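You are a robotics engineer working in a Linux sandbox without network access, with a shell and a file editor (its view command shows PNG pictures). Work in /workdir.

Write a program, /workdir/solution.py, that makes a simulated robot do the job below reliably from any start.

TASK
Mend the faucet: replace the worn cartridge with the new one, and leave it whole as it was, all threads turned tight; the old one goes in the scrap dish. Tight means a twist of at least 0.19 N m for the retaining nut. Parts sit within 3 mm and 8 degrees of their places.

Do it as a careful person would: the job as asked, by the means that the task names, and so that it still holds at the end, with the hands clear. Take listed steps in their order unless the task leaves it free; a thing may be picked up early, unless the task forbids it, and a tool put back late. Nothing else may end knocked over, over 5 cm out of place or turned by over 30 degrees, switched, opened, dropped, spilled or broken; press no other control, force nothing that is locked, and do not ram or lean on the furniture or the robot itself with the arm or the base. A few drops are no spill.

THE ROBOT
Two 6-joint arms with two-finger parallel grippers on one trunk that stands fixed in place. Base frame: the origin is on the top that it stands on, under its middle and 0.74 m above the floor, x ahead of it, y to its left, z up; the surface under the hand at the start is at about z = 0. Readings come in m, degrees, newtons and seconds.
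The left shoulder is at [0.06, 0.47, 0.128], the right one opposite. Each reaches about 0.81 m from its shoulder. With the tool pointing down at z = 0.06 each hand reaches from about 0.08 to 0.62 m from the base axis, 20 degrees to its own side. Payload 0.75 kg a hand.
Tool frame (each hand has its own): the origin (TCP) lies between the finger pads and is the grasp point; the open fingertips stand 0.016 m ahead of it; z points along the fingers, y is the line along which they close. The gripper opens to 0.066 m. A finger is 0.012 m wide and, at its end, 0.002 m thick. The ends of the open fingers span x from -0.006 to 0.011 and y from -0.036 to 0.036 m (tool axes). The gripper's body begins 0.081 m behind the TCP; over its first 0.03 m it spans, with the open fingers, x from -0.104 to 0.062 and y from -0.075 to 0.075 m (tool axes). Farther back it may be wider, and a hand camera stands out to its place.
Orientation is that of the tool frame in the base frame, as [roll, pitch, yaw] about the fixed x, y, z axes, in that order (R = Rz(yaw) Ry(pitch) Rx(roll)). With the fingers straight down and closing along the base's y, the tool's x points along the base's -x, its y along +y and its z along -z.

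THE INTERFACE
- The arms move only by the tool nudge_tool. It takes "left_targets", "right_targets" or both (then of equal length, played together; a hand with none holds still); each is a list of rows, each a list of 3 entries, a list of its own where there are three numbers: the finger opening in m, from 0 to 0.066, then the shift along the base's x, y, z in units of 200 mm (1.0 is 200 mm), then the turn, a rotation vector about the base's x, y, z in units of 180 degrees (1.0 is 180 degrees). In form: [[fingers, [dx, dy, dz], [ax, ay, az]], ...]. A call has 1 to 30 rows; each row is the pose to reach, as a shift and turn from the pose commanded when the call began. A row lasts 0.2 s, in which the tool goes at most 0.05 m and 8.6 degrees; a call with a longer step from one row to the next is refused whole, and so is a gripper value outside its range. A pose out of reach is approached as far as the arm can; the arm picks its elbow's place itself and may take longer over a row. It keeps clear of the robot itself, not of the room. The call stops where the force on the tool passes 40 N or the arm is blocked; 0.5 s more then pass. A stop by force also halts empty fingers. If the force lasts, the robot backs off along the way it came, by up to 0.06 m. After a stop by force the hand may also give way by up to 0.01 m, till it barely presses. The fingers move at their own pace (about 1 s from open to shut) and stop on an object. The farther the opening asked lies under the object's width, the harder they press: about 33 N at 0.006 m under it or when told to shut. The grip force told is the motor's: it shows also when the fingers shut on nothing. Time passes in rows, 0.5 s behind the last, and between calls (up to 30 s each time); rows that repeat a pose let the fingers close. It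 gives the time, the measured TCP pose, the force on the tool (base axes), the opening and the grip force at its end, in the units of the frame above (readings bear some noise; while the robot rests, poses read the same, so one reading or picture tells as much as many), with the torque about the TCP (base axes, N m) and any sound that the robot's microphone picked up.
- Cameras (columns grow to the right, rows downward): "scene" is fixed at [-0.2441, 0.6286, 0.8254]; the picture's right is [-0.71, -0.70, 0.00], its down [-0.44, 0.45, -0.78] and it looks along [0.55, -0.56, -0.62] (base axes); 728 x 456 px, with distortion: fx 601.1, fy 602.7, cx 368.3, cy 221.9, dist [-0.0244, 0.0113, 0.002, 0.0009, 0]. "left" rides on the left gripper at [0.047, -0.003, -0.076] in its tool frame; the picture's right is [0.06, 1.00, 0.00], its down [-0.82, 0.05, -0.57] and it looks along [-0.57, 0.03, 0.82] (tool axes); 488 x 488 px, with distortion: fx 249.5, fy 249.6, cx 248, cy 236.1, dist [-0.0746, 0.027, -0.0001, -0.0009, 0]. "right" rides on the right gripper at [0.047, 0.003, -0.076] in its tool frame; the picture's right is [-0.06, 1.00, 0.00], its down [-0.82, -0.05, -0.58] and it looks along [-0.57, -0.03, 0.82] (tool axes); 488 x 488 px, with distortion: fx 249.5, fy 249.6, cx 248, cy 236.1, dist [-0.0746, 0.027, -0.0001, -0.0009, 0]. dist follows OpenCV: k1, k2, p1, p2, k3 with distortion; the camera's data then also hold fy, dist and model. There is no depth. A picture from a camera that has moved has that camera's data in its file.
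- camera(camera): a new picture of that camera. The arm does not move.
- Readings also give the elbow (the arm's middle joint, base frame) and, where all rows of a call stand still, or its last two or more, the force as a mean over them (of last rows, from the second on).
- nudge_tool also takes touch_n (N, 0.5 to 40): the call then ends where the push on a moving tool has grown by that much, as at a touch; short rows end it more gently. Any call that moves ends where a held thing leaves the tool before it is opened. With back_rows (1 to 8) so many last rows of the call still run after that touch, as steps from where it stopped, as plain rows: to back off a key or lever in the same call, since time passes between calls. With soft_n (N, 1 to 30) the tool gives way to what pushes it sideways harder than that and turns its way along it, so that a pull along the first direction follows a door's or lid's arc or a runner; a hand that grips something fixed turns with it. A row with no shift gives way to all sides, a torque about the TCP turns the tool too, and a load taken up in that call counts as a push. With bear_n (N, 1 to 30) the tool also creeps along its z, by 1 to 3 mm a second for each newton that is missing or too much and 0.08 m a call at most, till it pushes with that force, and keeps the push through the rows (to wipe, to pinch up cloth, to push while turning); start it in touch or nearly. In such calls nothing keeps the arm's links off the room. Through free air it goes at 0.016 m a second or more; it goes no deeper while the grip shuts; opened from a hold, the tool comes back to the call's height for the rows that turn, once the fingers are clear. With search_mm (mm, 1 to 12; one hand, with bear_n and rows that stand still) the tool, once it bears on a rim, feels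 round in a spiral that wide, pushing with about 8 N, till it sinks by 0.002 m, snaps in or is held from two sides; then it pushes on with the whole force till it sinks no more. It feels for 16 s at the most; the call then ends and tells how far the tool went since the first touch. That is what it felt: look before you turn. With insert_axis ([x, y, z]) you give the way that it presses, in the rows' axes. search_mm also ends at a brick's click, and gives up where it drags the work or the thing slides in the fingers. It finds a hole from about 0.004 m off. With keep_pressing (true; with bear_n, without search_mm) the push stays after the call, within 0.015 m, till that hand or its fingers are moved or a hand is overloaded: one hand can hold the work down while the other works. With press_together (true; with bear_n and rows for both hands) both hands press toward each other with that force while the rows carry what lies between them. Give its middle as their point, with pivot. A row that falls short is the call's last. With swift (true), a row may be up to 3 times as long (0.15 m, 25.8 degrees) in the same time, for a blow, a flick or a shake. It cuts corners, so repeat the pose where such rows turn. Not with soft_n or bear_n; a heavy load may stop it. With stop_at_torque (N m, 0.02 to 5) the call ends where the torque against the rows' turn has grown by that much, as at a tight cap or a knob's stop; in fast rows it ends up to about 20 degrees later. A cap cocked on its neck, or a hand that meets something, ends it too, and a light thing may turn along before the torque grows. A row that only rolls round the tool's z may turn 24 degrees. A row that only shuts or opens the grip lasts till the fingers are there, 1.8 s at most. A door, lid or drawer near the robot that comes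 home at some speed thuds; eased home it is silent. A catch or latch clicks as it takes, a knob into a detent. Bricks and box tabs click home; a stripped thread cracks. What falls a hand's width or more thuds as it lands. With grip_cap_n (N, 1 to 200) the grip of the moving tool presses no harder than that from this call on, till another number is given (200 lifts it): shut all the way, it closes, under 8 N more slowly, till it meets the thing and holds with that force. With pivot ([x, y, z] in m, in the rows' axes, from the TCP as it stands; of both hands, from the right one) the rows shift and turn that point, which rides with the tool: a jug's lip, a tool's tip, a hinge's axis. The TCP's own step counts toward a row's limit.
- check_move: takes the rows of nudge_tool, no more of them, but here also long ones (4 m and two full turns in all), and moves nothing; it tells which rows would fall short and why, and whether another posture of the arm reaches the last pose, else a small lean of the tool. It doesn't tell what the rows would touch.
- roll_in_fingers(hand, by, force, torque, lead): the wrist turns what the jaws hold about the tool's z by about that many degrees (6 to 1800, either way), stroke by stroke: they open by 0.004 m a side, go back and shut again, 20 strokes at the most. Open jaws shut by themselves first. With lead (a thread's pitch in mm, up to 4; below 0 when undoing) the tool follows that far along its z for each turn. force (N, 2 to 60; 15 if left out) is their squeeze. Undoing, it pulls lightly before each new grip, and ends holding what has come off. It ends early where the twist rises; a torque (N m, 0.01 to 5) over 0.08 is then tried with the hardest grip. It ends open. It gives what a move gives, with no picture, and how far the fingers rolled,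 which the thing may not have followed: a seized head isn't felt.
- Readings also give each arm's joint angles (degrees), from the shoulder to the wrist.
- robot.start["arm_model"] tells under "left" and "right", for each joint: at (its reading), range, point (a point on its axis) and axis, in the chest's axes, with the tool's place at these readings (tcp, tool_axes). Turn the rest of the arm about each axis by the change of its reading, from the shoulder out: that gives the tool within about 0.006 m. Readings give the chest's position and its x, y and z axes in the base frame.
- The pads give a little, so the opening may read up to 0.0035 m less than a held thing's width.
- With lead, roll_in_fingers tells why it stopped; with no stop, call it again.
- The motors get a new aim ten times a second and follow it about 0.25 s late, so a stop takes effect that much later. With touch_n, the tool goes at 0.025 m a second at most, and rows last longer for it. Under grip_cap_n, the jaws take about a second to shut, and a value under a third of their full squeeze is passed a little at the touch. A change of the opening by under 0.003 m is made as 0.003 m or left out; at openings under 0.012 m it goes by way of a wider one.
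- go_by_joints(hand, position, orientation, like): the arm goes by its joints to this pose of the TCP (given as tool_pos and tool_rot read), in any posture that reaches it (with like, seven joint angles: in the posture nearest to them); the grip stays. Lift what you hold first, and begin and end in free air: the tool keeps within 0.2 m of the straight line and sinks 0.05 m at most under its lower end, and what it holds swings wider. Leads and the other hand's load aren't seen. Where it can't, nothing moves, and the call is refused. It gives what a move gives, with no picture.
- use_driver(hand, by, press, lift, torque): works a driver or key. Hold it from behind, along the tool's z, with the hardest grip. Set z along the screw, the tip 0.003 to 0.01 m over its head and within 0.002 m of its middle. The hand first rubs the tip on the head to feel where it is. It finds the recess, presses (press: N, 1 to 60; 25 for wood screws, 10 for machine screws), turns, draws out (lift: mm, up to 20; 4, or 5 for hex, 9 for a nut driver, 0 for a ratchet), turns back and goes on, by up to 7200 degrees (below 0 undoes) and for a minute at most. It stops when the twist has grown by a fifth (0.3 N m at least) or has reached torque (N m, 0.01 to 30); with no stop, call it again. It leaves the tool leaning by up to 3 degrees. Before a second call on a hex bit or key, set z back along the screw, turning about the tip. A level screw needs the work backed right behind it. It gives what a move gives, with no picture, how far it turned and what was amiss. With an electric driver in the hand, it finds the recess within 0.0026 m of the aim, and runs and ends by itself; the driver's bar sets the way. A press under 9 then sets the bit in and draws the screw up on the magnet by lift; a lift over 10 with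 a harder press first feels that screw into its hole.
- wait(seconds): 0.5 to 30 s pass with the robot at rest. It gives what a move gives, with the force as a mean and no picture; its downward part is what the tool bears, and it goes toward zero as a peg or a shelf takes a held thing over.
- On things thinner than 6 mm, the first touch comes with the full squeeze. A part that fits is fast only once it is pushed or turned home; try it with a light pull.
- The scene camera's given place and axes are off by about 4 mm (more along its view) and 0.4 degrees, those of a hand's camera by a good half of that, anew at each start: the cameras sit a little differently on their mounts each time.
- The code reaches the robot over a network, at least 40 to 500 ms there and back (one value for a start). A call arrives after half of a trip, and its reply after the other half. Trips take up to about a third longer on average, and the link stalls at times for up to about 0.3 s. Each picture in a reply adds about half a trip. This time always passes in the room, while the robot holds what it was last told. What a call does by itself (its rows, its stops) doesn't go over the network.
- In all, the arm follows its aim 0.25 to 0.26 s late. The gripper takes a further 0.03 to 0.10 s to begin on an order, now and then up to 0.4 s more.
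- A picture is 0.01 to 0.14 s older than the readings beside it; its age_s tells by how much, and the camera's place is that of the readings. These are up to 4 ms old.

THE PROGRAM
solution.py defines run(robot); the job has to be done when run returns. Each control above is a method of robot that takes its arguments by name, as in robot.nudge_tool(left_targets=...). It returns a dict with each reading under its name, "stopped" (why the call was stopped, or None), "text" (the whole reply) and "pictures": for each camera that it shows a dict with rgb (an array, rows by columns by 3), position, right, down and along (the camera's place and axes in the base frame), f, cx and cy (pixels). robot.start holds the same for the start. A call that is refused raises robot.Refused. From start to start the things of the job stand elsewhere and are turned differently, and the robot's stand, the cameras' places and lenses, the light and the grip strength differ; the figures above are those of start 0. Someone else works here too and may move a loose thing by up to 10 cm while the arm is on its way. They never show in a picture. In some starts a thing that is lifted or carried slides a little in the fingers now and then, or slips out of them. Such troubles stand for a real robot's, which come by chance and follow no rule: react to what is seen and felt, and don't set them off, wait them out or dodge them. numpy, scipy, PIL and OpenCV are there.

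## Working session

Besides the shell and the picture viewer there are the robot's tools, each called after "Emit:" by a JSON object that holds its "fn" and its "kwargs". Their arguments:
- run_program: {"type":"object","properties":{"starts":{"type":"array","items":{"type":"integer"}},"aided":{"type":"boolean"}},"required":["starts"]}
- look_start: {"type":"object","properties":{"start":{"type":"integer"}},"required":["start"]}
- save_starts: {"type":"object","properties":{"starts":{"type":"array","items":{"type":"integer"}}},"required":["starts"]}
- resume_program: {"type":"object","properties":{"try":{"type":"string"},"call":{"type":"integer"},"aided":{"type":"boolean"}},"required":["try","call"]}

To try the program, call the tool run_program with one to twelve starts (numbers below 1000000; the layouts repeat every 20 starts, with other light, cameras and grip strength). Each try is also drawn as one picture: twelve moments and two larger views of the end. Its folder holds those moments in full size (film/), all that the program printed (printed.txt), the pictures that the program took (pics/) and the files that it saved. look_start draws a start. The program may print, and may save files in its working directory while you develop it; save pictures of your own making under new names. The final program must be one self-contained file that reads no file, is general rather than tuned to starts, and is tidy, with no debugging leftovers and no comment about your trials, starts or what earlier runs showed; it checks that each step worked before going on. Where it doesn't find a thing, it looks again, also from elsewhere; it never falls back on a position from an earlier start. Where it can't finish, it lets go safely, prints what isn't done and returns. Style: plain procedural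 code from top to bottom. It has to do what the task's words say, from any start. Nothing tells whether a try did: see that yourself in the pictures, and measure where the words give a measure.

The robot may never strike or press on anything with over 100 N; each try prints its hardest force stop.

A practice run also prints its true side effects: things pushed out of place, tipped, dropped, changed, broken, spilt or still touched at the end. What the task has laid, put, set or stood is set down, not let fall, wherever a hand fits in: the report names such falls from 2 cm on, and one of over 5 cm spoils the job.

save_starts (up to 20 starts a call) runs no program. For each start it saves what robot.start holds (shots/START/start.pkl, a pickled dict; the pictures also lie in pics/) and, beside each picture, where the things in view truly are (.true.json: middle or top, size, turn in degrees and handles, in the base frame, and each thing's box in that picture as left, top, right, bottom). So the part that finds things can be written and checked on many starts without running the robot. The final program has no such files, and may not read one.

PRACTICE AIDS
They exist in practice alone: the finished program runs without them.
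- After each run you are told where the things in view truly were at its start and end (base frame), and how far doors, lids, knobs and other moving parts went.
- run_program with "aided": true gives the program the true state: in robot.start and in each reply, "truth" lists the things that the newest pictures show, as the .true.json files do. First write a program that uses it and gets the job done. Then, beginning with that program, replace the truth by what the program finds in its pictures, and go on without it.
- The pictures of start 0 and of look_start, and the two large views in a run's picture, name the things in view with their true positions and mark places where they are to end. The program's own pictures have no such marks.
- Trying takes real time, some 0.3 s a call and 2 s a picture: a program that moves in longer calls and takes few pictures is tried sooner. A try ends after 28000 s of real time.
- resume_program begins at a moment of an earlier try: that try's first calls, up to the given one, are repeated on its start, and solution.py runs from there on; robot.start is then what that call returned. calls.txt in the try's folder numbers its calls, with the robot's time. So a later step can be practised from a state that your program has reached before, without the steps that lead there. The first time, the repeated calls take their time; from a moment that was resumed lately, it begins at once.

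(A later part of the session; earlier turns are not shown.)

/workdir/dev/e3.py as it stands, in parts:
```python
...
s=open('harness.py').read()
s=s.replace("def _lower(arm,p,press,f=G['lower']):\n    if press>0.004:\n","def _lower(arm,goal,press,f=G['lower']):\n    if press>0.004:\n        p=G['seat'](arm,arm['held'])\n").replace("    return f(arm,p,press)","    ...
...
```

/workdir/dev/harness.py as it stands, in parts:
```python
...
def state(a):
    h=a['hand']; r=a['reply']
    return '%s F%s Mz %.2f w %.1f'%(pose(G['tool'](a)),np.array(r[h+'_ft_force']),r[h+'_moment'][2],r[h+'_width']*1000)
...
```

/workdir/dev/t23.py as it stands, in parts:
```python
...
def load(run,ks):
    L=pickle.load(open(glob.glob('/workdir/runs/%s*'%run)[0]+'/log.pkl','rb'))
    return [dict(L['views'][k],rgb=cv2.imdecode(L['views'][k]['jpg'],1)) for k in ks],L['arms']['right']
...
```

View /workdir/v/a.png

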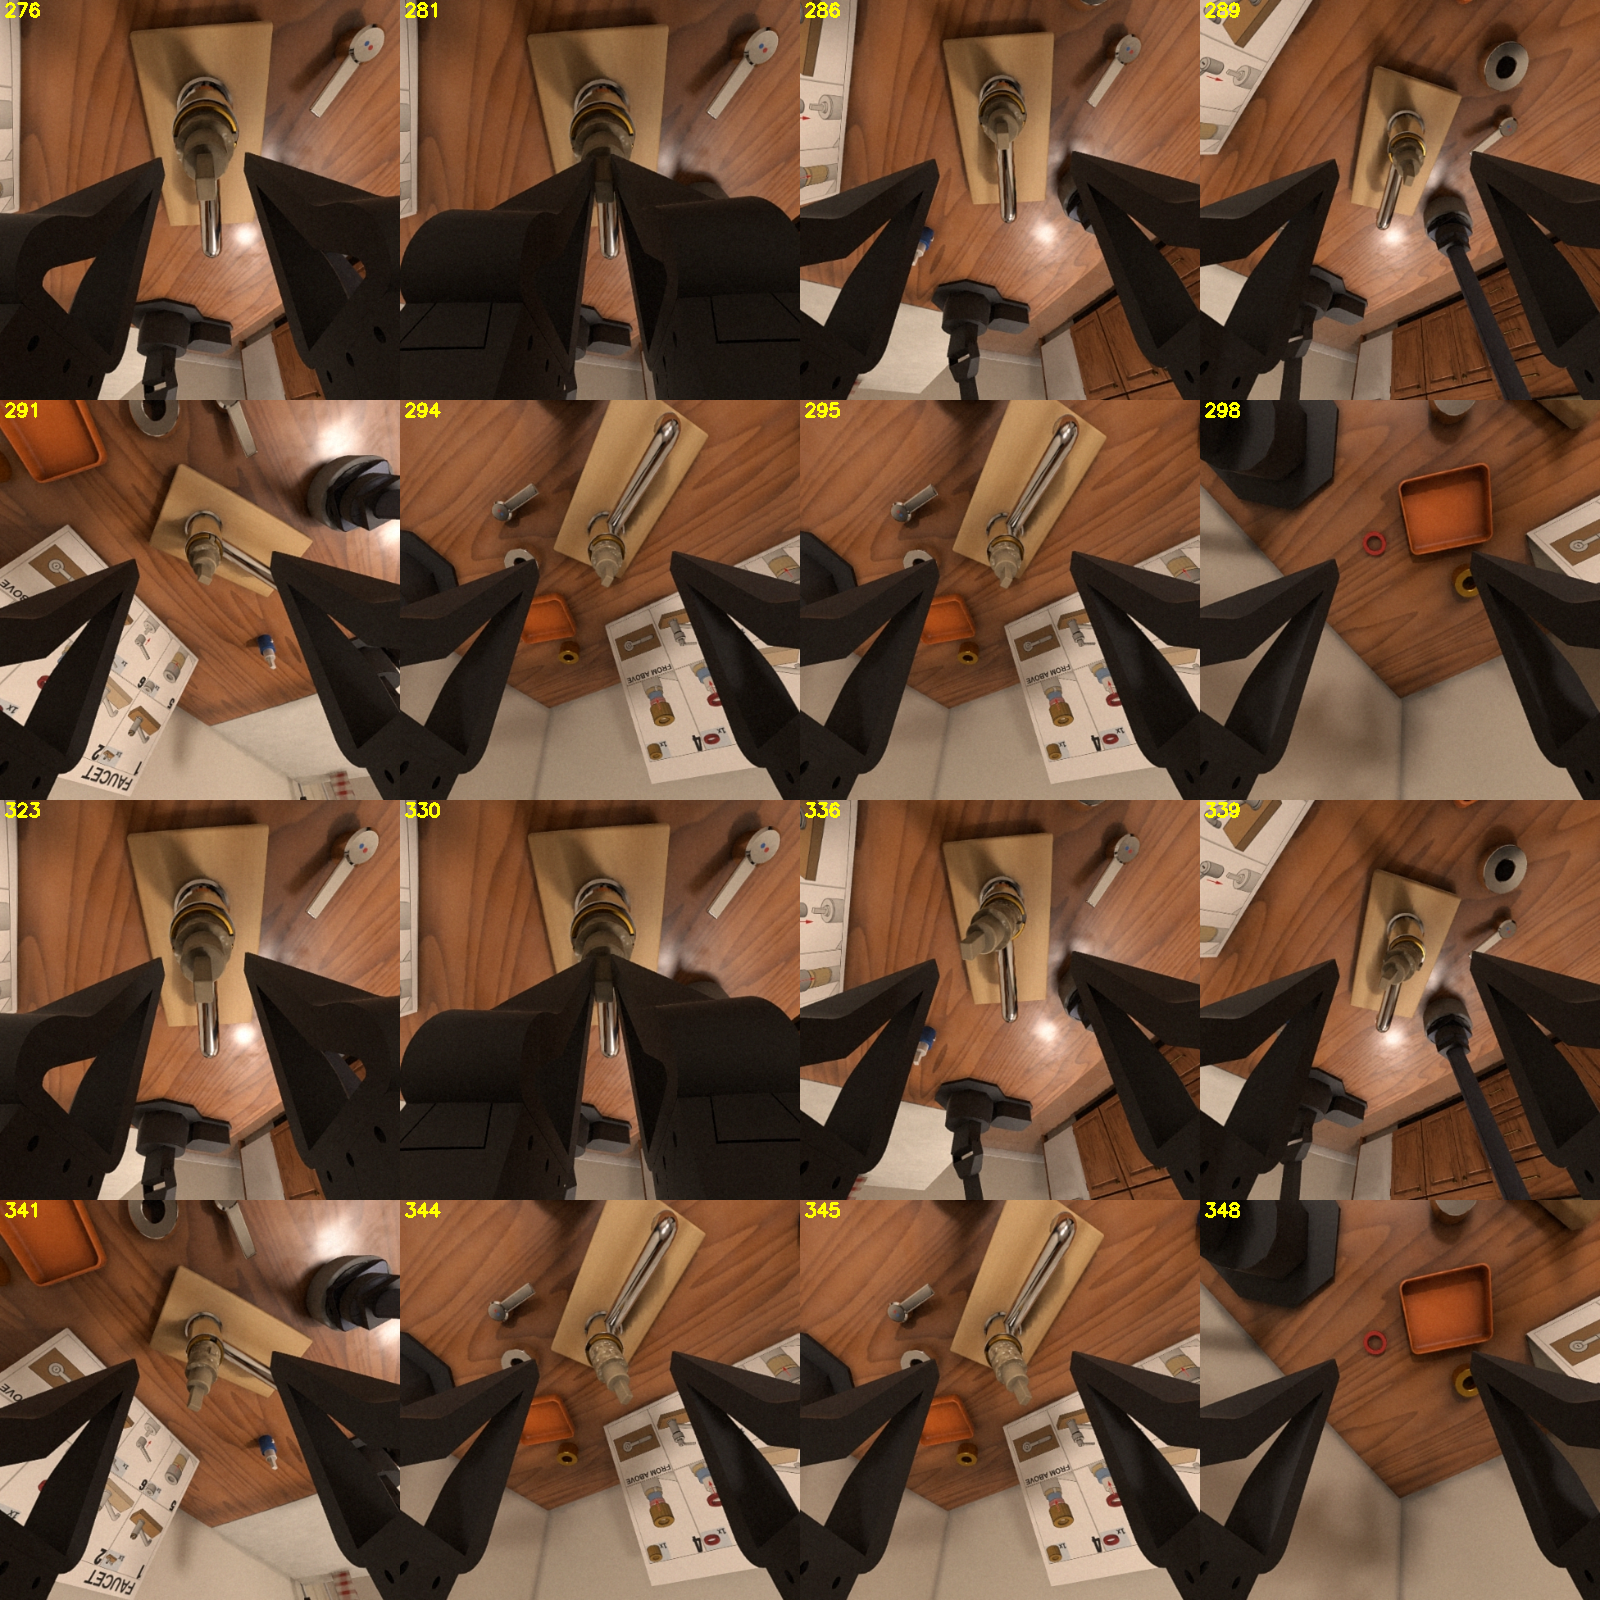

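```bash
cd /workdir; python - <<'E'
import glob,os
calls=[l.split() for l in open('runs/064_start300/calls.txt') if l[0].isdigit()]
cams=[c for c in calls if c[3]=='camera']
pics=sorted(os.path.basename(p) for p in glob.glob('runs/064_start300/pics/*.png'))[3:]
print(len(cams),len(pics))
for c,p in zip(cams,pics):
    if 265<int(p[:3])<350: print(c,p)
E
head -5 runs/064_start300/calls.txt; cat runs/054_start164/solution.py | tail -30; cat dev/harness.py; cat dev/stub_resume.py; cat dev/stub.py
```

```text
205 205
['233', '511.8', 's', 'camera'] 269_right.png
['236', '518.9', 's', 'camera'] 272_right.png
['239', '522.5', 's', 'camera'] 276_right.png
['244', '529.0', 's', 'camera'] 281_right.png
['249', '537.1', 's', 'camera'] 286_right.png
['252', '540.7', 's', 'camera'] 289_right.png
['254', '544.5', 's', 'camera'] 291_right.png
['256', '548.7', 's', 'camera'] 294_right.png
['257', '567.0', 's', 'camera'] 295_right.png
['260', '572.3', 's', 'camera'] 298_right.png
['262', '575.4', 's', 'camera'] 300_right.png
['264', '577.6', 's', 'camera'] 303_right.png
['267', '581.2', 's', 'camera'] 306_right.png
['269', '584.3', 's', 'camera'] 308_right.png
['271', '586.9', 's', 'camera'] 310_right.png
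['274', '591.1', 's', 'camera'] 313_right.png
['277', '595.0', 's', 'camera'] 316_right.png
['280', '629.5', 's', 'camera'] 320_right.png
['283', '633.2', 's', 'camera'] 323_right.png
['290', '642.2', 's', 'camera'] 330_right.png
['296', '651.3', 's', 'camera'] 336_right.png
['299', '654.8', 's', 'camera'] 339_right.png
['301', '658.7', 's', 'camera'] 341_right.png
['303', '663.0', 's', 'camera'] 344_right.png
['304', '682.4', 's', 'camera'] 345_right.png
['307', '687.7', 's', 'camera'] 348_right.png
1 1.6 s nudge_tool
2 3.4 s nudge_tool
3 3.7 s camera
4 6.3 s nudge_tool
5 6.6 s camera
import sys,pickle; sys.path.insert(0,'/workdir/dev')
import numpy as np, harness as H
G=H.G
def job(spy):
    class R: start=pickle.load(open('/workdir/shots/164/start.pkl','rb'))
    right,left=G['make_arm'](R,'right'),G['make_arm'](R,'left')
    for a in (right,left):
        a['robot']=spy; G['note'](a,spy.start); a['aim']=a['q']+G['sag'](a,a['q'])
    G['swing'](right,G['own_side'](right,*G['HOME']))
    G['look_around'](right,left)
    right['stack'].pop('handle'); right['things'].pop('spare')
    t=[t for k,t in H.S['truth'].items() if 'handle' in k][0]; print(t)
    c=np.array([0.177,-0.131,right['table']+0.012])
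    for yaw,lean in [(36,0),(126,0),(-54,0),(36,20),(90,25),(0,25),(-54,-25),(126,-25)]:
        rot=G['down'](yaw,lean); pose=(rot,c-0.06*rot[:,2]-0.0*rot[:,0])
        print(yaw,lean,G['room'](right,pose))
        if G['room'](right,pose)>0.012:
            G['travel'](right,pose); G['look'](right)
    G['go_home'](right); G['look'](right)
def run(robot): H.run(robot,job)
"""Development: runs the source with a log of what it does."""
import sys,glob,pickle,traceback,os,time,zlib
import numpy as np, cv2
G={}
for _f in sorted(glob.glob('/workdir/dev/src/*.py')): exec(compile(open(_f).read(),_f,'exec'),G)
np.set_printoptions(precision=1,suppress=True,linewidth=220)
S=dict(n=0,depth=0,views=[],fits=[],truth={},arms={},robot=None)
STATES={}
FAULTS=[]
S['phase']=[]
LOG=open('log.txt','w')
def say(*a): print('%4d'%S['n'],' '*S['depth'],*a,file=LOG,flush=True)
class Spy:
    def __init__(s,robot): s._r=robot; s.start=robot.start; s.Refused=robot.Refused; s.seen(robot.start)
    def seen(s,r):
        for t in r.get('truth') or []:
            if 'centre' not in t: continue
            old=S['truth'].get(t['name']); S['truth'][t['name']]=t
            a=[a for a in S['arms'].values() if a['held'] and a['held'] in t['name'] and a['hand']+'_tool_pos' in r and np.linalg.norm(np.subtract(r[a['hand']+'_tool_pos'],t['centre']))<0.085]
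            if a:
                a=a[0]; h=a['hand']; R,p=G['forward'](a,G['inverse'](a,G['read_pose'](r,h),np.radians(r[h+'_joint angles'])[G['JOINTS']])+a['offset'])[:2]
                tl=np.degrees(np.arccos(min(1,(R@a['in hand'][0])[2,2]))); now=np.array([(p[2]-t['centre'][2])*1000,abs(t['tilt']-tl)]); last=S.get('rel')
                if tl<4 and (last is None or last[0]!=t['name'] or abs(now-last[1]).max()>2.2):
                    say('    H',t['name'],'below TCP %.1f'%now[0],'tilt',t['tilt'],'z',t['foot_top_z'][0],'w %.1f'%(1000*r[h+'_width']),'SLID' if last and last[0]==t['name'] else ''); S['rel']=t['name'],now
                continue
            if old and (np.linalg.norm(np.subtract(old['centre'],t['centre']))>0.0015 or abs(old['tilt']-t['tilt'])>1 or abs(old['yaw']-t['yaw'])>1.5):
                say('    T',t['name'],t['centre'],t['yaw'],t['tilt'],t['foot_top_z'])
    def fault(s,k):
        h='right' if 'right_targets' in k else 'left'; a=S['arms'][h]; rows=k[h+'_targets']
        if not a['held']: S['way']=0; return
        name,way,when=FAULTS[0]
        if a['held']!=name or len(k)>1 or when not in S['phase']: return
        steps=S.get('way',0)+np.cumsum(0.2*np.linalg.norm(np.diff([[0,0,0]]+[r[1] for r in rows],axis=0),axis=1)); S['way']=steps[-1]
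        if steps[-1]<way or len(rows)<4: return
        i=min(int(np.argmax(steps>=way)),25); FAULTS.pop(0); rows=[list(r) for r in (rows+rows[-1:]*4)[:i+4]]
        for r in rows[i:i+3]: r[0]=min(0.066,a['width']+0.009)
        rot0,pos0,_=G['forward'](a,a['aim']); r=s._r.nudge_tool(**{h+'_targets':rows}); s.seen(r)
        R,p=G['read_pose'](r,h); d=(p-pos0)/0.2-rows[-1][1]; t=G['turn_between'](R,G['turn'](np.pi*np.array(rows[-1][2]))@rot0)/np.pi
        r=dict(s._r.nudge_tool(**{h+'_targets':[[0,d.tolist(),t.tolist()]]*6})); S['n']+=1
        r['stopped']='injected slip of the '+name; return r
    def __getattr__(s,name):
        f=getattr(s._r,name)
        def g(**k):
            STATES[S['n']]=pickle.dumps({h:dict(a,robot=None,reply=None) for h,a in S['arms'].items()})
            r=s.fault(k) if name=='nudge_tool' and FAULTS else None
            if r is None: r=f(**k)
            S['n']+=1; s.seen(r)
            if r.get('stopped'): say('    STOP',r['stopped'])
            if 'out of reach' in r.get('text',''): say('    SHORT',r['text'][r['text'].index('out of reach'):][:200].replace('\n',' '))
            if r.get('heard'): say('    HEARD',r['heard'])
            return r
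        return g
def pose(p): return '%s y%.1f t%s'%(p[1]*1000,G['yaw_of'](p[0]),np.degrees(p[0][:2,2]))
def state(a):
    h=a['hand']; r=a['reply']
    return '%s F%s Mz %.2f w %.1f'%(pose(G['tool'](a)),np.array(r[h+'_ft_force']),r[h+'_moment'][2],r[h+'_width']*1000)
def short(x):
    if isinstance(x,str): return x
    if isinstance(x,(bool,np.bool_)): return str(x)
    if isinstance(x,(int,float)): return '%.4g'%x
    if isinstance(x,tuple) and len(x)==2 and isinstance(x[0],np.ndarray) and x[0].shape==(3,3): return pose(x)
    if isinstance(x,tuple) and all(isinstance(k,(int,float)) for k in x): return str(x)
    return ''
def wrap(name,before=False,after=True):
    if name not in G: return
    f=G[name]
    def g(*a,**k):
        head=name+'('+', '.join(filter(None,map(short,a)))+')'
        if before: say(head,a[0]['hand']); S['depth']+=1
        S['phase'].append(name)
        try: r=f(*a,**k)
        finally: S['depth']-=before; S['phase'].pop()
        if after: say(head,'->',short(r),state(a[0]))
        return r
    G[name]=g
for n in 'pick park mount scrap tighten unscrew snap_on put_on search set_down survey take_off free_hand fetch rake'.split(): wrap(n,True,False)
for n in 'travel settle fingers lower roll lift_clear'.split(): wrap(n)
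G['print']=lambda *a:(print(*a),say('!!',*a))
def _look(arm,f=G['look']):
    v=f(arm); v['k']=len(S['views']); S['views'].append(dict({k:v[k] for k in ('q','dist','lens','rot','pos')},jpg=cv2.imencode('.png',v['rgb'])[1],n=S['n'],hand=arm['hand'],tool=G['tool'](arm),held=arm['held'],inhand=arm.get('in hand'),truth=dict(S['truth']))); return v
G['look']=_look
quiet=[0]
def _fit(views,model,p,spread,*a,f=G['fit'],**k):
    r=f(views,model,p,spread,*a,**k)
    if not quiet[0]:
        say('  fit#%d v%s'%(len(S['fits']),[v['k'] for v in views]),len(model),'%.2f'%r[1],pose(r[0]),'d',(r[0][1]-p[1])*1000,'%.1f'%(G['yaw_of'](r[0][0]@p[0].T))); S['fits'].append(([v['k'] for v in views],model,p,r,spread))
    return r
G['fit']=_fit
def _sight(arm,name,views,spread,f=G['sight']):
    r=f(arm,name,views,spread); p=arm['things'][name] if r else S['fits'][-1][3][0]
    say('  SIGHT',name,list(arm['stack'])[-1:] if name=='faucet' else '',len(views),bool(r),'%.2f'%G['agreement'](views,G['faucet_top'](arm)[0] if name=='faucet' else G['edges_of'](name,p[0]),p[0],p[1][None],0.7)[0]); return r
G['sight']=_sight
def _scan(views,model,*a,f=G['scan'],**k):
    quiet[0]=1; t=time.time(); r=f(views,model,*a,**k); quiet[0]=0
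    say('  scan#%d v%s'%(len(S['fits']),[v['k'] for v in views]),len(model),'%.2f'%r[1],pose(r[0]),'%.1fs'%(time.time()-t)); S['fits'].append(([v['k'] for v in views],model,r[0],r,None)); return r
G['scan']=_scan
def _cal(arm,views,f=G['calibrate']):
    r=f(arm,views); say('  calibrate',r,np.degrees(arm['offset']),arm['mount'][3:]*1000,'table %.1f'%(arm['table']*1000))
    for v in views: S['views'][v['k']].update(rot=v['rot'],pos=v['pos'])
    return r
G['calibrate']=_cal
def _play(arm,path,free=True,*a,f=G['play'],**k):
    r=f(arm,path,free,*a,**k); m=np.linalg.norm(G['tool'](arm)[1]-G['forward'](arm,path[-1])[1])
    if free and m>0.008: say('    MISS %.1f'%(1000*m))
    return r
G['play']=_play
def _go(arm,*a,f=G['let_go']):
    S['rel']=None; return f(arm,*a)
G['let_go']=_go
def _arm(robot,hand,f=G['make_arm']):
    S['arms'][hand]=f(robot,hand); return S['arms'][hand]
G['make_arm']=_arm
cv2.setNumThreads(1)
def _lower(arm,goal,press,f=G['lower']):
    if press>0.004:
        p=G['seat'](arm,arm['held'])
        T=S['truth']; n=[t for k,t in T.items() if arm['held'] in k and 'worn' not in k and 'old' not in k]; b=T.get('faucet body')
        v=G['look'](arm); n=[t for k,t in T.items() if arm['held'] in k and 'worn' not in k]
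        if n and b:
            n=n[0]; a=np.radians(b['yaw']); ax=np.array(b['centre'][:2])+0.05*np.array([np.cos(a),np.sin(a)]); c=np.array(n['centre'][:2])
            if arm['held']=='handle': a=np.radians(n['yaw']); c=c+0.029*np.array([np.cos(a),np.sin(a)])
            R,tp=G['tool'](arm); R=G['yawed'](b['yaw']-G['yaw_of'](arm['things']['faucet'][0]))@R; est=G['chain'](G['tool'](arm),arm['in hand'])
            say('  ENTRY',arm['held'],'v%d'%v['k'],'true off',1000*R[:2,:2].T@(c-ax),'est',1000*R[:2,:2].T@(est[1]-p[1])[:2],'inhand',1000*arm['in hand'][1],'dyaw %.1f'%((n['yaw']-b['yaw']+180)%360-180),'tilt',n['tilt'],'z %.1f est %.1f'%(1000*n['foot_top_z'][0],1000*(est[1][2]-arm['things']['faucet'][1][2])))
    return f(arm,goal,press)
G['lower']=_lower
def restore(robot,run,n):
    L=pickle.load(open(glob.glob('/workdir/runs/%s*'%run)[0]+'/log.pkl','rb')); S['arms']=pickle.loads(L['states'][n]); S['n']=n
    for a in S['arms'].values(): a['robot']=robot; G['note'](a,robot.start)
    return S['arms']['right'],S['arms']['left']
def run(robot,job=None):
    t=time.time()
    try: (job or G['run'])(Spy(robot)); say('END'); [say('  F',t['name'],t['centre'],t['yaw'],t['tilt'],t['foot_top_z']) for t in S['truth'].values()]
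    except Exception as e: say(traceback.format_exc()); print('FAILED',repr(e))
    print('calls',S['n'],'real %.0f s'%(time.time()-t))
    pickle.dump(dict(views=S['views'],fits=S['fits'],states=STATES,arms={h:dict(a,robot=None,reply=None) for h,a in S['arms'].items()}),open('log.pkl','wb'))
import sys,re; sys.path.insert(0,'/workdir/dev')
import numpy as np, harness as H
G=H.G
def run(robot):
    for line in open('/workdir/dev/cases.txt'):
        r,n,name,step=line.split()
        if abs(float(open('/workdir/runs/%s/calls.txt'%r).readlines()[int(n)-1].split()[1])-robot.start['clock'])<0.06: break
    else: raise SystemExit('no case')
    right,left=H.restore(robot,r,int(n))
    def job(spy):
        for a in (right,left): a['robot']=spy
        if right['held']: right['things'][name]=(np.eye(3),np.r_[G['tool'](right)[1][:2],right['table']]); right['held']=None
        G['search'](right,name,False)
        G['attempt'](G[step],name,right,left)
    H.run(robot,job)
import sys; sys.path.insert(0,'/workdir/dev')
from harness import run
```

Emit:
{"fn": "save_starts", "kwargs": {"starts": [300]}}

```text
shots/300: start.pkl, pics/000_scene.true.json, pics/000_right.true.json, pics/000_left.true.json
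```

```bash
cd /workdir; cat > dev/rebuild.py <<'E'
"""Rebuilds the arms' state for a run without a log, from its survey pictures."""
import sys,pickle,glob,json; sys.path.insert(0,'/workdir/dev')
import numpy as np, cv2
G={}
for _f in sorted(glob.glob('/workdir/dev/src/*.py')): exec(compile(open(_f).read(),_f,'exec'),G)
def view(arm,f):
    p=json.load(open(f[:-3]+'json')); p['rgb']=cv2.imread(f)[...,::-1].copy()
    pose=G['chain'](G['camera_pose'](p),G['undo'](arm['camera']))
    q=G['solve'](dict(arm,offset=np.zeros(6)),pose)
    class R:
        def camera(s,camera): return dict(pictures={camera:p})
    return G['look'](dict(arm,robot=R(),q=q))
def build(run,start):
    class R: pass
    R.start=pickle.load(open('/workdir/shots/%d/start.pkl'%start,'rb'))
    right,left=G['make_arm'](R,'right'),G['make_arm'](R,'left')
    files={h:sorted(glob.glob('/workdir/runs/%s/pics/*_%s.png'%(run,h)))[1:] for h in ('right','left')}
    views={a['hand']:iter([view(a,f) for f in files[a['hand']][:10]]) for a in (right,left)}
    look,swing=G['look'],G['swing']; G['look']=lambda a:next(views[a['hand']]); G['swing']=lambda *a:None
    G['look_around'](right,left); G['look'],G['swing']=look,swing
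    for a in (right,left): a['robot']=None
    return right,left
if __name__=='__main__':
    arms=build(sys.argv[1],int(sys.argv[2])); pickle.dump(arms,open('/workdir/dev/arms_%s.pkl'%sys.argv[2],'wb'))
    for k,p in arms[0]['things'].items(): print(k,p[1].round(4),round(G['yaw_of'](p[0]),1))
    print(np.degrees(arms[0]['offset']))
E
python dev/rebuild.py 064_start300 300; python -c "
import json;[print(t) for t in json.load(open('shots/300/pics/000_scene.true.json'))]" 2>&1 | cut -c1-250 | head -20
```

```text
table [0.     0.     0.0036] 0.0
robot [0.     0.     0.0036] 0.0
side walls [0.     0.     0.0036] 0.0
faucet [ 0.2161 -0.0833  0.0036] -61.5
dish [ 0.3019 -0.3178  0.0036] -111.6
card [ 0.5175 -0.015   0.0036] -93.8
wall behind the card [ 0.5175 -0.015   0.0036] 0.0
spare [0.2553 0.234  0.0036] -62.0
[ 0.          0.0335843  -0.46141472 -3.38457822 -0.078835   -3.18164802]
time_s
things
```

```bash
cd /workdir; cat > solution.py <<'E'
import sys,pickle; sys.path.insert(0,'/workdir/dev')
import numpy as np, harness as H
G=H.G
def job(spy):
    right,left=pickle.load(open('/workdir/dev/arms_300.pkl','rb'))
    for a in (right,left):
        a['robot']=spy; G['note'](a,spy.start); a['aim']=a['q']+G['sag'](a,a['q']); H.S['arms'][a['hand']]=a
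    a=right; a['opening']=0; a['stack']={'cartridge':0.105}
    print(H.state(a)); R,p=G['tool'](a)
    for h in np.arange(0.006,0.06,0.006):
        try: G['move'](a,G['raised']((R,p),h),step=0.006,free=False)
        except RuntimeError as e: print(e)
        G['look'](a)
        t=[t for k,t in H.S['truth'].items() if 'worn' in k][0]
        print(round(h,3),H.state(a),t['centre'],t['tilt'],t['foot_top_z'])
def run(robot): H.run(robot,job)
E
```

```text
(no output)
```

Emit:
{"fn": "resume_program", "kwargs": {"try": "064_start300", "call": 290, "aided": true}}

```text
start 300: the program ran to its end; ended at 659 s after 18 calls; force stops 0; side effects: none; picture: runs/066_start300/film.png
truly, at the start (base frame, m): faucet body middle [0.183, -0.034, 0.065], turned -61.0 degrees; new cartridge middle [0.241, 0.24, 0.042], turned -70.0 degrees; chrome shroud middle [0.207, -0.078, 0.143], turned -61.0 degrees; faucet handle middle [0.193, -0.053, 0.189], turned -61.0 degrees; worn cartridge middle [0.207, -0.078, 0.147], turned -61.0 degrees; scrap dish top [0.297, -0.31, 0.004], turned -111.0 degrees; scrap dish middle [0.297, -0.31, 0.014], turned -111.0 degrees; faucet leaflet middle [0.505, -0.005, 0.133], turned -93.0 degrees
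truly, at the end (base frame, m): faucet body middle [0.183, -0.034, 0.065], turned -61.0 degrees; new cartridge middle [0.241, 0.24, 0.042], turned -70.0 degrees; chrome shroud middle [0.173, -0.234, 0.017], turned 124.0 degrees; retaining nut middle [0.416, -0.331, 0.017], turned -141.0 degrees; faucet handle middle [0.095, -0.168, 0.019], turned -96.0 degrees; worn cartridge middle [0.207, -0.078, 0.147], turned -61.0 degrees; faucet leaflet middle [0.505, -0.005, 0.133], turned -93.0 degrees; scrap dish middle [0.297, -0.31, 0.014], turned -111.0 degrees
[216.3 -84.2 189.1] y-61.7 t[-0.1  0.3] F[0.7 4.8 1.8] Mz 0.03 w 7.1
0.006 [216.2 -84.1 192.8] y-61.7 t[-0.1  0.2] F[ 0.6 -0.3 -6.6] Mz 0.05 w 7.1 [0.207, -0.078, 0.151] 0 [0.109, 0.193]
0.012 [216.1 -84.4 198. ] y-61.7 t[-0.2  0.1] F[ 0.8  1.8 -6.3] Mz 0.11 w 7.1 [0.207, -0.078, 0.156] 0 [0.114, 0.198]
0.018 [216.4 -84.5 203.3] y-61.8 t[-0.2  0.1] F[ 1.6  1.9 -6. ] Mz 0.09 w 7.1 [0.207, -0.078, 0.162] 0 [0.12, 0.204]
0.024 [215.6 -85.2 211.5] y-61.9 t[-0.3 -0.1] F[ 0.4 -0.8 -4.9] Mz -0.04 w 7.1 [0.206, -0.079, 0.17] 0 [0.128, 0.212]
0.03 [215.2 -85.7 216.5] y-61.8 t[-0.4 -0.1] F[-0.6 -3.1 -5.9] Mz -0.02 w 7.1 [0.205, -0.079, 0.175] 0 [0.133, 0.217]
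0.036 [215.2 -85.6 223.5] y-61.8 t[-0.3 -0.1] F[-2.6 -8.  -5.9] Mz -0.06 w 7.1 [0.206, -0.079, 0.182] 0 [0.14, 0.224]
0.042 [215.  -85.8 230.4] y-61.6 t[-0.4 -0.1] F[ -4.5 -10.   -5.4] Mz -0.09 w 7.1 [0.205, -0.08, 0.188] 0 [0.146, 0.231]
the right arm was stopped (stopped in row 2 (right hand): the held thing left the tool; the commanded pose is now the measured one)
0.048 [215.7 -84.5 236.9] y-61.9 t[-0.2  0.3] F[2.5 5.9 3.5] Mz 0.06 w 0.0 [0.207, -0.078, 0.147] 0 [0.105, 0.189]
0.054 [215.6 -85.9 242.3] y-61.8 t[-0.2  0. ] F[ -4.3 -10.3  -6. ] Mz -0.12 w 0.0 [0.207, -0.078, 0.147] 0 [0.105, 0.189]
calls 18 real 19 s
```

```bash
cd /workdir; cat > solution.py <<'E'
import sys,pickle; sys.path.insert(0,'/workdir/dev')
import numpy as np, harness as H
G=H.G
def job(spy):
    right,left=pickle.load(open('/workdir/dev/arms_300.pkl','rb'))
    for a in (right,left):
        a['robot']=spy; G['note'](a,spy.start); a['aim']=a['q']+G['sag'](a,a['q']); H.S['arms'][a['hand']]=a
    a=right; a['stack']={}; z=a['table']
    for n,p,y in [('shroud',(0.18,-0.24),0),('nut',(0.422,-0.34),0),('ring',(0.283,-0.442),0),('handle',(0.098,-0.203),-96)]: a['things'][n]=G['yawed'](y),np.array([*p,z])
    a['things']['cartridge']=np.eye(3),a['things']['faucet'][1]
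    print(G['search'](a,'cartridge',False), H.pose(G['pose_of'](a,'cartridge')), H.pose(a['things']['faucet']))
    print([t for k,t in H.S['truth'].items() if 'worn' in k][0])
def run(robot): H.run(robot,job)
E
```

```text
(no output)
```

Emit:
{"fn": "resume_program", "kwargs": {"try": "064_start300", "call": 295, "aided": true}}

```text
start 300: the program ran to its end; ended at 710 s after 28 calls; force stops 0; side effects: none; picture: runs/067_start300/film.png
truly, at the start (base frame, m): faucet body middle [0.183, -0.034, 0.065], turned -61.0 degrees; new cartridge middle [0.241, 0.24, 0.042], turned -70.0 degrees; chrome shroud middle [0.207, -0.078, 0.143], turned -61.0 degrees; faucet handle middle [0.193, -0.053, 0.189], turned -61.0 degrees; worn cartridge middle [0.207, -0.078, 0.147], turned -61.0 degrees; scrap dish top [0.297, -0.31, 0.004], turned -111.0 degrees; scrap dish middle [0.297, -0.31, 0.014], turned -111.0 degrees; faucet leaflet middle [0.505, -0.005, 0.133], turned -93.0 degrees
truly, at the end (base frame, m): faucet body middle [0.183, -0.034, 0.065], turned -61.0 degrees; new cartridge middle [0.241, 0.24, 0.042], turned -70.0 degrees; pressure ring middle [0.278, -0.434, 0.004], turned -112.0 degrees; chrome shroud middle [0.173, -0.234, 0.017], turned 124.0 degrees; retaining nut middle [0.416, -0.331, 0.017], turned -141.0 degrees; faucet handle middle [0.095, -0.168, 0.019], turned -96.0 degrees; worn cartridge middle [0.217, -0.074, 0.162], turned -64.0 degrees; scrap dish top [0.297, -0.31, 0.004], turned -111.0 degrees; scrap dish middle [0.297, -0.31, 0.014], turned -111.0 degrees; faucet leaflet middle [0.505, -0.005, 0.133], turned -93.0 degrees
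0.5130679173414469 [ 416.1 -220.3   21.1] y79.9 t[10.1 56.4] [215.7 -82.2   3.6] y-61.8 t[0. 0.]
{'name': 'worn cartridge', 'centre': [0.217, -0.074, 0.162], 'size': [0.035, 0.042, 0.084], 'yaw': -64.0, 'tilt': 17, 'foot_top_z': [0.115, 0.208]}
calls 28 real 107 s
```

```bash
cd /workdir; cut -c1-200 runs/067_start300/log.txt; cat dev/dbg.py
```

```text
   0  search(cartridge, False) right
   3   travel([ 253.3 -116.7  280. ] y-42.0 t[0. 0.]) ->  [ 254.  -113.8  276.8] y-42.3 t[-0.1 -0.3] F[ 5.6 11.7  6.5] Mz -0.08 w 66.0
   5   travel([ 189.7 -125.7  280. ] y-122.0 t[0. 0.]) ->  [ 190.  -124.2  277.4] y-121.9 t[-0.1  0.1] F[ 4.9 10.2  5.3] Mz 0.09 w 66.0
   7   travel([173.7 -56.8 280. ] y148.0 t[0. 0.]) ->  [174.3 -57.  280.8] y148.0 t[0. 0.] F[ -1.9 -11.5  -7.3] Mz 0.10 w 66.0
   8     scan#0 v[1, 2, 3] 40 0.87 [215.7 -83.1   3.6] y-61.9 t[0. 0.] 0.4s
   8     scan#1 v[1, 2, 3] 64 0.27 [232.8 -77.9 123.6] y-59.5 t[0. 0.] 1.6s
   8     scan#2 v[1, 2, 3] 60 0.57 [210.7 -84.  126.1] y-171.9 t[20.5  6.5] 6.8s
   8     scan#3 v[1, 2, 3] 51 0.39 [325.6  84.4  21.1] y92.1 t[-2.1 57.3] 10.5s
   8   search(cartridge) right
  11    travel([ 280. -380.  270.] y150.0 t[-8.6  5. ]) ->  [ 278.8 -379.8  269.2] y149.8 t[-8.6  5.2] F[2.1 1.1 3.8] Mz -0.08 w 66.0
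  13    travel([ 260. -270.  270.] y-160.0 t[0. 0.]) ->  [ 259.3 -270.3  268.2] y-160.2 t[-0.2 -0.1] F[-3.4 -4.9 -5.6] Mz -0.09 w 66.0
  15    travel([ 300. -180.  270.] y180.0 t[0. 0.]) ->  [ 299.3 -181.5  269.4] y-179.8 t[0.1 0.2] F[-5.2 -7.9 -6.1] Mz 0.10 w 66.0
  18    travel([270. -60. 260.] y-170.0 t[9.8 1.7]) ->  [271.3 -58.3 258. ] y-169.8 t[9.7 1.9] F[ 6.  12.8  4.8] Mz 0.12 w 66.0
  20    travel([180. -60. 260.] y-120.0 t[-5.  -8.6]) ->  [181.8 -58.5 260.9] y-120.3 t[-4.3 -6.8] F[ -2.2 -10.9  -4.9] Mz -0.14 w 66.0
  22    travel([ 190. -140.  260.] y-90.0 t[0.  9.9]) ->  [ 189.1 -140.   259.5] y-90.0 t[0.1 9.7] F[2.4 8.  4.3] Mz -0.10 w 66.0
  24    travel([ 300. -100.  260.] y-40.0 t[ 7.6 -6.4]) ->  [ 298.2 -100.7  262.4] y-40.2 t[ 7.3 -6.4] F[ -5.9 -11.   -7.5] Mz -0.11 w 66.0
  27    travel([ 340. -270.  250.] y-80.0 t[  2.6 -14.6]) ->  [ 340.1 -270.5  249. ] y-79.9 t[  2.5 -14.7] F[7.8 5.6 3.4] Mz 0.09 w 66.0
  28      scan#4 v[5, 6, 7, 8, 9, 10, 11, 12] 40 0.57 [215.7 -82.2   3.6] y-61.8 t[0. 0.] 1.1s
  28      scan#5 v[5, 11, 12] 64 0.00 [-100.  -588.     3.6] y-75.0 t[0. 0.] 0.3s
  28      scan#6 v[5, 11, 12] 51 0.06 [   5.3 -588.4   21.1] y9.9 t[56.4  9.8] 0.9s
  28      scan#7 v[11, 12, 5] 64 0.09 [  48.1 -266.9    3.6] y86.1 t[0. 0.] 0.4s
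  28      scan#8 v[11, 12, 5] 51 0.20 [  26.4 -301.6   21.1] y79.8 t[10.1 56.4] 1.7s
  28      scan#9 v[11, 12, 10] 64 0.16 [-100.5 -177.6    3.6] y23.2 t[0. 0.] 0.4s
  28      scan#10 v[11, 12, 10] 51 0.31 [  47.6 -113.9   21.1] y156.5 t[-52.6  22.8] 2.1s
  28      scan#11 v[10, 11, 9] 64 0.20 [ 49.8 -48.7   3.6] y82.4 t[0. 0.] 0.3s
  28      scan#12 v[10, 11, 9] 60 0.30 [51.9 51.9 10.4] y159.8 t[ 14.3 -15.7] 0.3s
  28      scan#13 v[10, 11, 9] 51 0.41 [ 57.8 -43.5  21.1] y177.3 t[-57.2   2.7] 1.3s
  28      scan#14 v[10, 11, 9] 64 0.17 [-7.6 64.3  3.6] y-36.3 t[0. 0.] 0.4s
  28      scan#15 v[10, 11, 9] 60 0.33 [49.2 55.4  9.6] y152.8 t[ 11.5 -15.4] 0.3s
  28      scan#16 v[10, 11, 9] 51 0.33 [ 23.4 107.8  21.1] y110.2 t[-19.8  53.8] 2.1s
  28      scan#17 v[5, 12, 6] 64 0.10 [ 197.8 -441.4    3.6] y-47.4 t[0. 0.] 0.2s
  28      scan#18 v[5, 12, 6] 51 0.27 [ 193.  -470.9   21.1] y90.3 t[-0.3 57.3] 0.8s
  28      scan#19 v[5, 12, 6] 64 0.16 [ 218.3 -268.2    3.6] y81.2 t[0. 0.] 0.3s
  28      scan#20 v[5, 12, 6] 60 0.34 [ 216.1 -341.4   13.5] y-112.3 t[16.4 34.9] 0.4s
  28      scan#21 v[5, 12, 6] 51 0.26 [ 215.3 -332.7   21.1] y57.5 t[30.8 48.3] 1.6s
  28      scan#22 v[11, 12, 9] 64 0.15 [ 126.4 -153.7    3.6] y66.6 t[0. 0.] 0.4s
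  28      scan#23 v[11, 12, 9] 60 0.34 [ 177.6 -110.2   40.7] y-65.2 t[-5.7 12.9] 0.9s
  28      scan#24 v[11, 12, 9] 51 0.34 [ 160.2 -155.6   21.1] y117.3 t[-26.3  50.9] 1.7s
  28      scan#25 v[10, 9, 11] 64 0.33 [229.1 -77.6 120.6] y76.6 t[0. 0.] 0.5s
  28      scan#26 v[10, 9, 11] 60 0.48 [209.5 -88.1 127.3] y-152.3 t[21.9 11.1] 3.2s
  28      scan#27 v[10, 9, 11] 51 0.43 [198.6  20.7  51.6] y109.5 t[-19.1  54. ] 1.6s
  28      scan#28 v[10, 9, 11] 64 0.17 [82.7 51.5  3.6] y20.4 t[0. 0.] 0.4s
  28      scan#29 v[10, 9, 11] 60 0.42 [104.1  65.2  13.3] y-175.0 t[21.9 -2.4] 0.9s
  28      scan#30 v[10, 9, 11] 51 0.50 [181.5  93.   21.1] y-68.6 t[ 20.9 -53.4] 2.0s
  28      scan#31 v[5, 6, 7] 64 0.11 [ 375.4 -484.1    3.6] y78.6 t[0. 0.] 0.4s
  28      scan#32 v[5, 6, 7] 60 0.34 [ 347.4 -432.1   13.2] y61.4 t[-17.9 -23.3] 0.2s
  28      scan#33 v[5, 6, 7] 51 0.38 [ 325.6 -518.2   21.1] y83.2 t[ 6.8 56.9] 2.0s
  28      scan#34 v[5, 12, 6] 64 0.31 [ 276.3 -423.5    3.6] y80.6 t[0. 0.] 0.3s
  28      scan#35 v[5, 12, 6] 60 0.40 [ 370.6 -344.7   13.5] y60.8 t[-17.9 -14.1] 1.6s
  28      scan#36 v[5, 12, 6] 51 0.34 [ 343.2 -394.8   21.1] y81.3 t[ 8.7 56.6] 1.6s
  28      scan#37 v[6, 12, 7] 64 0.18 [ 290.3 -262.5    7.6] y50.1 t[0. 0.] 0.3s
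  28      scan#38 v[6, 12, 7] 60 0.38 [ 283.7 -112.7   40.1] y-44.2 t[-16.4  14.7] 1.2s
  28      scan#39 v[6, 12, 7] 51 0.37 [ 279.2 -112.    51.6] y116.4 t[-25.5  51.3] 1.7s
  28      scan#40 v[11, 9, 10] 64 0.33 [229.1 -77.6 120.6] y76.6 t[0. 0.] 0.5s
  28      scan#41 v[11, 9, 10] 60 0.55 [215.4 -87.1 124.4] y-140.8 t[14.1  9.7] 2.7s
  28      scan#42 v[11, 9, 10] 51 0.42 [217.8  -6.5  51.6] y114.4 t[-23.6  52.2] 1.9s
  28      scan#43 v[10, 9, 11] 64 0.24 [278.1 150.9   3.6] y4.9 t[0. 0.] 0.4s
  28      scan#44 v[10, 9, 11] 60 0.37 [224.   98.1  10.1] y29.0 t[-18.2 -11.9] 0.3s
  28      scan#45 v[10, 9, 11] 51 0.39 [338.5 211.2  21.1] y98.5 t[-8.4 56.7] 2.0s
  28      scan#46 v[5, 6, 7] 64 0.17 [ 403.9 -512.6    3.6] y-84.4 t[0. 0.] 0.4s
  28      scan#47 v[5, 6, 7] 51 0.34 [ 464.2 -501.4   21.1] y111.5 t[-21.   53.3] 2.0s
  28      scan#48 v[6, 5, 7] 64 0.19 [ 526.6 -298.5    3.6] y-61.6 t[0. 0.] 0.3s
  28      scan#49 v[6, 5, 7] 60 0.41 [ 388.  -323.7   13.3] y-26.9 t[-22.9  14.9] 0.4s
  28      scan#50 v[6, 5, 7] 51 0.34 [ 395.9 -308.    21.1] y-127.4 t[-34.8 -45.5] 1.8s
  28      scan#51 v[7, 6, 12] 64 0.24 [ 533.3 -254.     3.6] y49.0 t[0. 0.] 0.2s
  28      scan#52 v[7, 6, 12] 60 0.24 [ 379.4 -257.7    7.5] y-12.5 t[-35.3   4.5] 0.3s
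  28      scan#53 v[7, 6, 12] 51 0.51 [ 416.1 -220.3   21.1] y79.9 t[10.1 56.4] 0.8s
  28      scan#54 v[8, 7, 6] 64 0.19 [406.7 -92.8   3.6] y57.8 t[0. 0.] 0.2s
  28      scan#55 v[8, 7, 6] 51 0.37 [408.8 -97.   21.1] y63.3 t[25.8 51.2] 0.6s
  28      scan#56 v[8, 10, 9] 64 0.15 [377.8  51.5   3.6] y27.3 t[0. 0.] 0.2s
  28      scan#57 v[8, 10, 9] 51 0.47 [393.7 208.4  21.1] y88.8 t[ 1.2 57.3] 0.7s
  28  END
  28    F faucet body [0.183, -0.034, 0.065] -61.0 0 [0.0, 0.129]
  28    F new cartridge [0.241, 0.24, 0.042] -70.0 0 [0.0, 0.084]
  28    F chrome shroud [0.173, -0.234, 0.017] 124.0 0 [0.0, 0.034]
  28    F retaining nut [0.416, -0.331, 0.017] -141.0 0 [0.0, 0.033]
  28    F faucet handle [0.095, -0.168, 0.019] -96.0 0 [0.0, 0.039]
  28    F worn cartridge [0.217, -0.074, 0.162] -64.0 17 [0.115, 0.208]
  28    F faucet leaflet [0.505, -0.005, 0.133] -93.0 0 [0.0, 0.265]
  28    F scrap dish [0.297, -0.31, 0.014] -111.0 0 [0.0, 0.028]
  28    F pressure ring [0.278, -0.434, 0.004] -112.0 0 [0.0, 0.008]
import sys,glob,pickle,numpy as np
G={}
for f in sorted(glob.glob('/workdir/dev/src/*.py')): exec(compile(open(f).read(),f,'exec'),G)
globals().update({k:v for k,v in G.items() if k[0]!='_'})
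np.set_printoptions(precision=1,suppress=True,linewidth=200)
def state(run,n):
    L=pickle.load(open(glob.glob('/workdir/runs/%s*'%run)[0]+'/log.pkl','rb')); A=pickle.loads(L['states'][n])
    for h,a in A.items(): a['reply']={h+'_width':a['opening']}
    return A['right'],A['left'],L
```

```bash
cd /workdir; for f in runs/0[1-5]*/log.txt; do grep -H -B6 "left the tool" $f | grep -E "left the tool|pick\(|travel|lift_clear|fingers\(0|lower|mount|park" | cut -c1-150 | tail -4; done 2>/dev/null | sed 's#runs/##; s#/log.txt##' | tail -120; cat dev/stub_faults.py
```

```text
028_start104: 318       STOP stopped in row 1 (right hand): the held thing left the tool; the commanded pose is now the measured one
028_start108- 124   lift_clear(faucet) -> True [183.5 -53.8 232.6] y-81.7 t[-0.1 -0.4] F[-2.5 -6.9 -5.2] Mz -0.06 w 49.8
028_start108- 124  park() right
028_start108: 125        STOP stopped in row 7 (right hand): the held thing left the tool; the commanded pose is now the measured one
029_start104- 301   lower([170.5   7.8 129.3] y-161.1 t[0. 0.], 0.005) -> 0.001204 [169.4   6.2 152.4] y-161.4 t[0.2 0.7] F[2.2 8.7 9.6] 
029_start104: 302       STOP stopped in row 12 (right hand): the held thing left the tool; the commanded pose is now the measured one
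029_start111- 336   fingers(0) -> 0.0521 [ 243.1 -111.5  148.9] y-96.8 t[-10.3  -2. ] F[ 6.4 11.8  1. ] Mz 0.08 w 52.1
029_start111- 337       STOP stopped in row 12 (right hand): the torque grew by the amount asked; the commanded pose is now the measured 
029_start111: 338       STOP stopped in row 16 (right hand): the held thing left the tool; the commanded pose is now the measured one
030_start104: 314      STOP stopped in row 1 (right hand): the held thing left the tool; the commanded pose is now the measured one
032_start116: 125        STOP stopped in row 11 (right hand): the held thing left the tool; the commanded pose is now the measured one
032_start116- 152     fingers(0) -> 0.0504 [187.9 -97.4 149.8] y96.0 t[-0.5 -0.6] F[0.8 5.7 2.4] Mz -0.04 w 50.4
032_start116: 153         STOP stopped in row 14 (right hand): the held thing left the tool; the commanded pose is now the measured one
032_start116: 153  !! Mishap: the right arm was stopped (stopped in row 14 (right hand): the held thing left the tool; the commanded pose
032_start119: 111        STOP stopped in row 11 (right hand): the held thing left the tool; the commanded pose is now the measured one
032_start119- 142     fingers(0) -> 0.0505 [ 255.2 -152.2  149.2] y83.5 t[ 0.1 -0.2] F[-0.6 -2.3  1.3] Mz 0.05 w 50.5
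032_start119: 143         STOP stopped in row 15 (right hand): the held thing left the tool; the commanded pose is now the measured one
032_start119: 143  !! Mishap: the right arm was stopped (stopped in row 15 (right hand): the held thing left the tool; the commanded pose
035_start115- 370    fingers(0) -> 0.0578 [ 297.3 -441.9   22.9] y-112.6 t[-0.4 -0.2] F[2.1 0.7 0.2] Mz 0.01 w 57.8
035_start115- 372    lift_clear(table) ->  [ 298.2 -441.1   54.1] y-112.7 t[-0.2 -0.4] F[ 0.3 -1.6 -5.4] Mz 0.03 w 59.2
035_start115- 372   mount() right
035_start115: 373        STOP stopped in row 1 (right hand): the held thing left the tool; the commanded pose is now the measured one
035_start120- 231    fingers(0) -> 0.007 [328.  -10.1  82. ] y-65.1 t[-0.1  0.5] F[0.8 1.3 2.3] Mz -0.01 w 7.0
035_start120- 233    lift_clear(table) ->  [327.9 -10.6 104.7] y-65.1 t[-0.5 -0.3] F[-0.4 -0.8 -6.3] Mz 0.07 w 7.0
035_start120- 233   mount() right
035_start120: 234        STOP stopped in row 7 (right hand): the held thing left the tool; the commanded pose is now the measured one
041_start143- 287    travel([240.6  14.3 236.3] y-69.6 t[1.  2.1]) ->  [240.3  10.9 241.3] y-69.8 t[1.3 2.2] F[ -6.6 -16.9  -8.5] Mz -0.1
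041_start143: 289        STOP stopped in row 2 (right hand): the held thing left the tool; the commanded pose is now the measured one
044_start141: 142        STOP stopped in row 7 (right hand): the held thing left the tool; the commanded pose is now the measured one
044_start141- 169    lift_clear() ->  [ 224.8 -126.1  232.7] y-44.2 t[-0.1 -0.6] F[-2.6 -7.  -6.6] Mz 0.06 w 50.0
044_start141- 169   park() right
044_start141: 173         STOP stopped in row 5 (right hand): the held thing left the tool; the commanded pose is now the measured one
048_start147-  73    lift_clear() ->  [213.8 -19.3 233.4] y-72.2 t[-0.5 -0.4] F[ -5.3 -14.2  -7.8] Mz -0.03 w 59.4
048_start147-  73   park() right
048_start147:  74         STOP stopped in row 1 (right hand): the held thing left the tool; the commanded pose is now the measured one
049_start154: 191         STOP stopped in row 1 (right hand): the held thing left the tool; the commanded pose is now the measured one
049_start154- 573   lift_clear() ->  [ 250.2 -117.   237. ] y105.6 t[1.5 1.7] F[-3.6 -8.6 -4.8] Mz 0.09 w 30.7
049_start154- 573   park() right
049_start154: 575         STOP stopped in row 7 (right hand): the held thing left the tool; the commanded pose is now the measured one
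049_start156- 216    lift_clear() ->  [ 440.2 -340.5   46.1] y-11.2 t[-0.2 -0.2] F[-0.6 -0.1 -4.1] Mz 0.12 w 37.2
049_start156- 216   park() right
049_start156: 220         STOP stopped in row 6 (right hand): the held thing left the tool; the commanded pose is now the measured one
import sys,zlib; sys.path.insert(0,'/workdir/dev')
import numpy as np, harness as H
def run(robot):
    rng=np.random.default_rng(zlib.crc32(np.ascontiguousarray(robot.start['pictures']['scene']['rgb']).tobytes()))
    seq=[('handle','park'),('shroud','park'),('nut','park'),('ring','park'),('cartridge','scrap'),('cartridge','fetch'),('cartridge','mount'),('ring','mount'),('nut','mount'),('shroud','mount'),('handle','mount')]
    H.FAULTS[:]=[(seq[i][0],round(rng.uniform(0.05,0.24),3),seq[i][1]) for i in sorted(rng.choice(len(seq),3,replace=False))]
    print(H.FAULTS); H.run(robot); print('left over',H.FAULTS)
```

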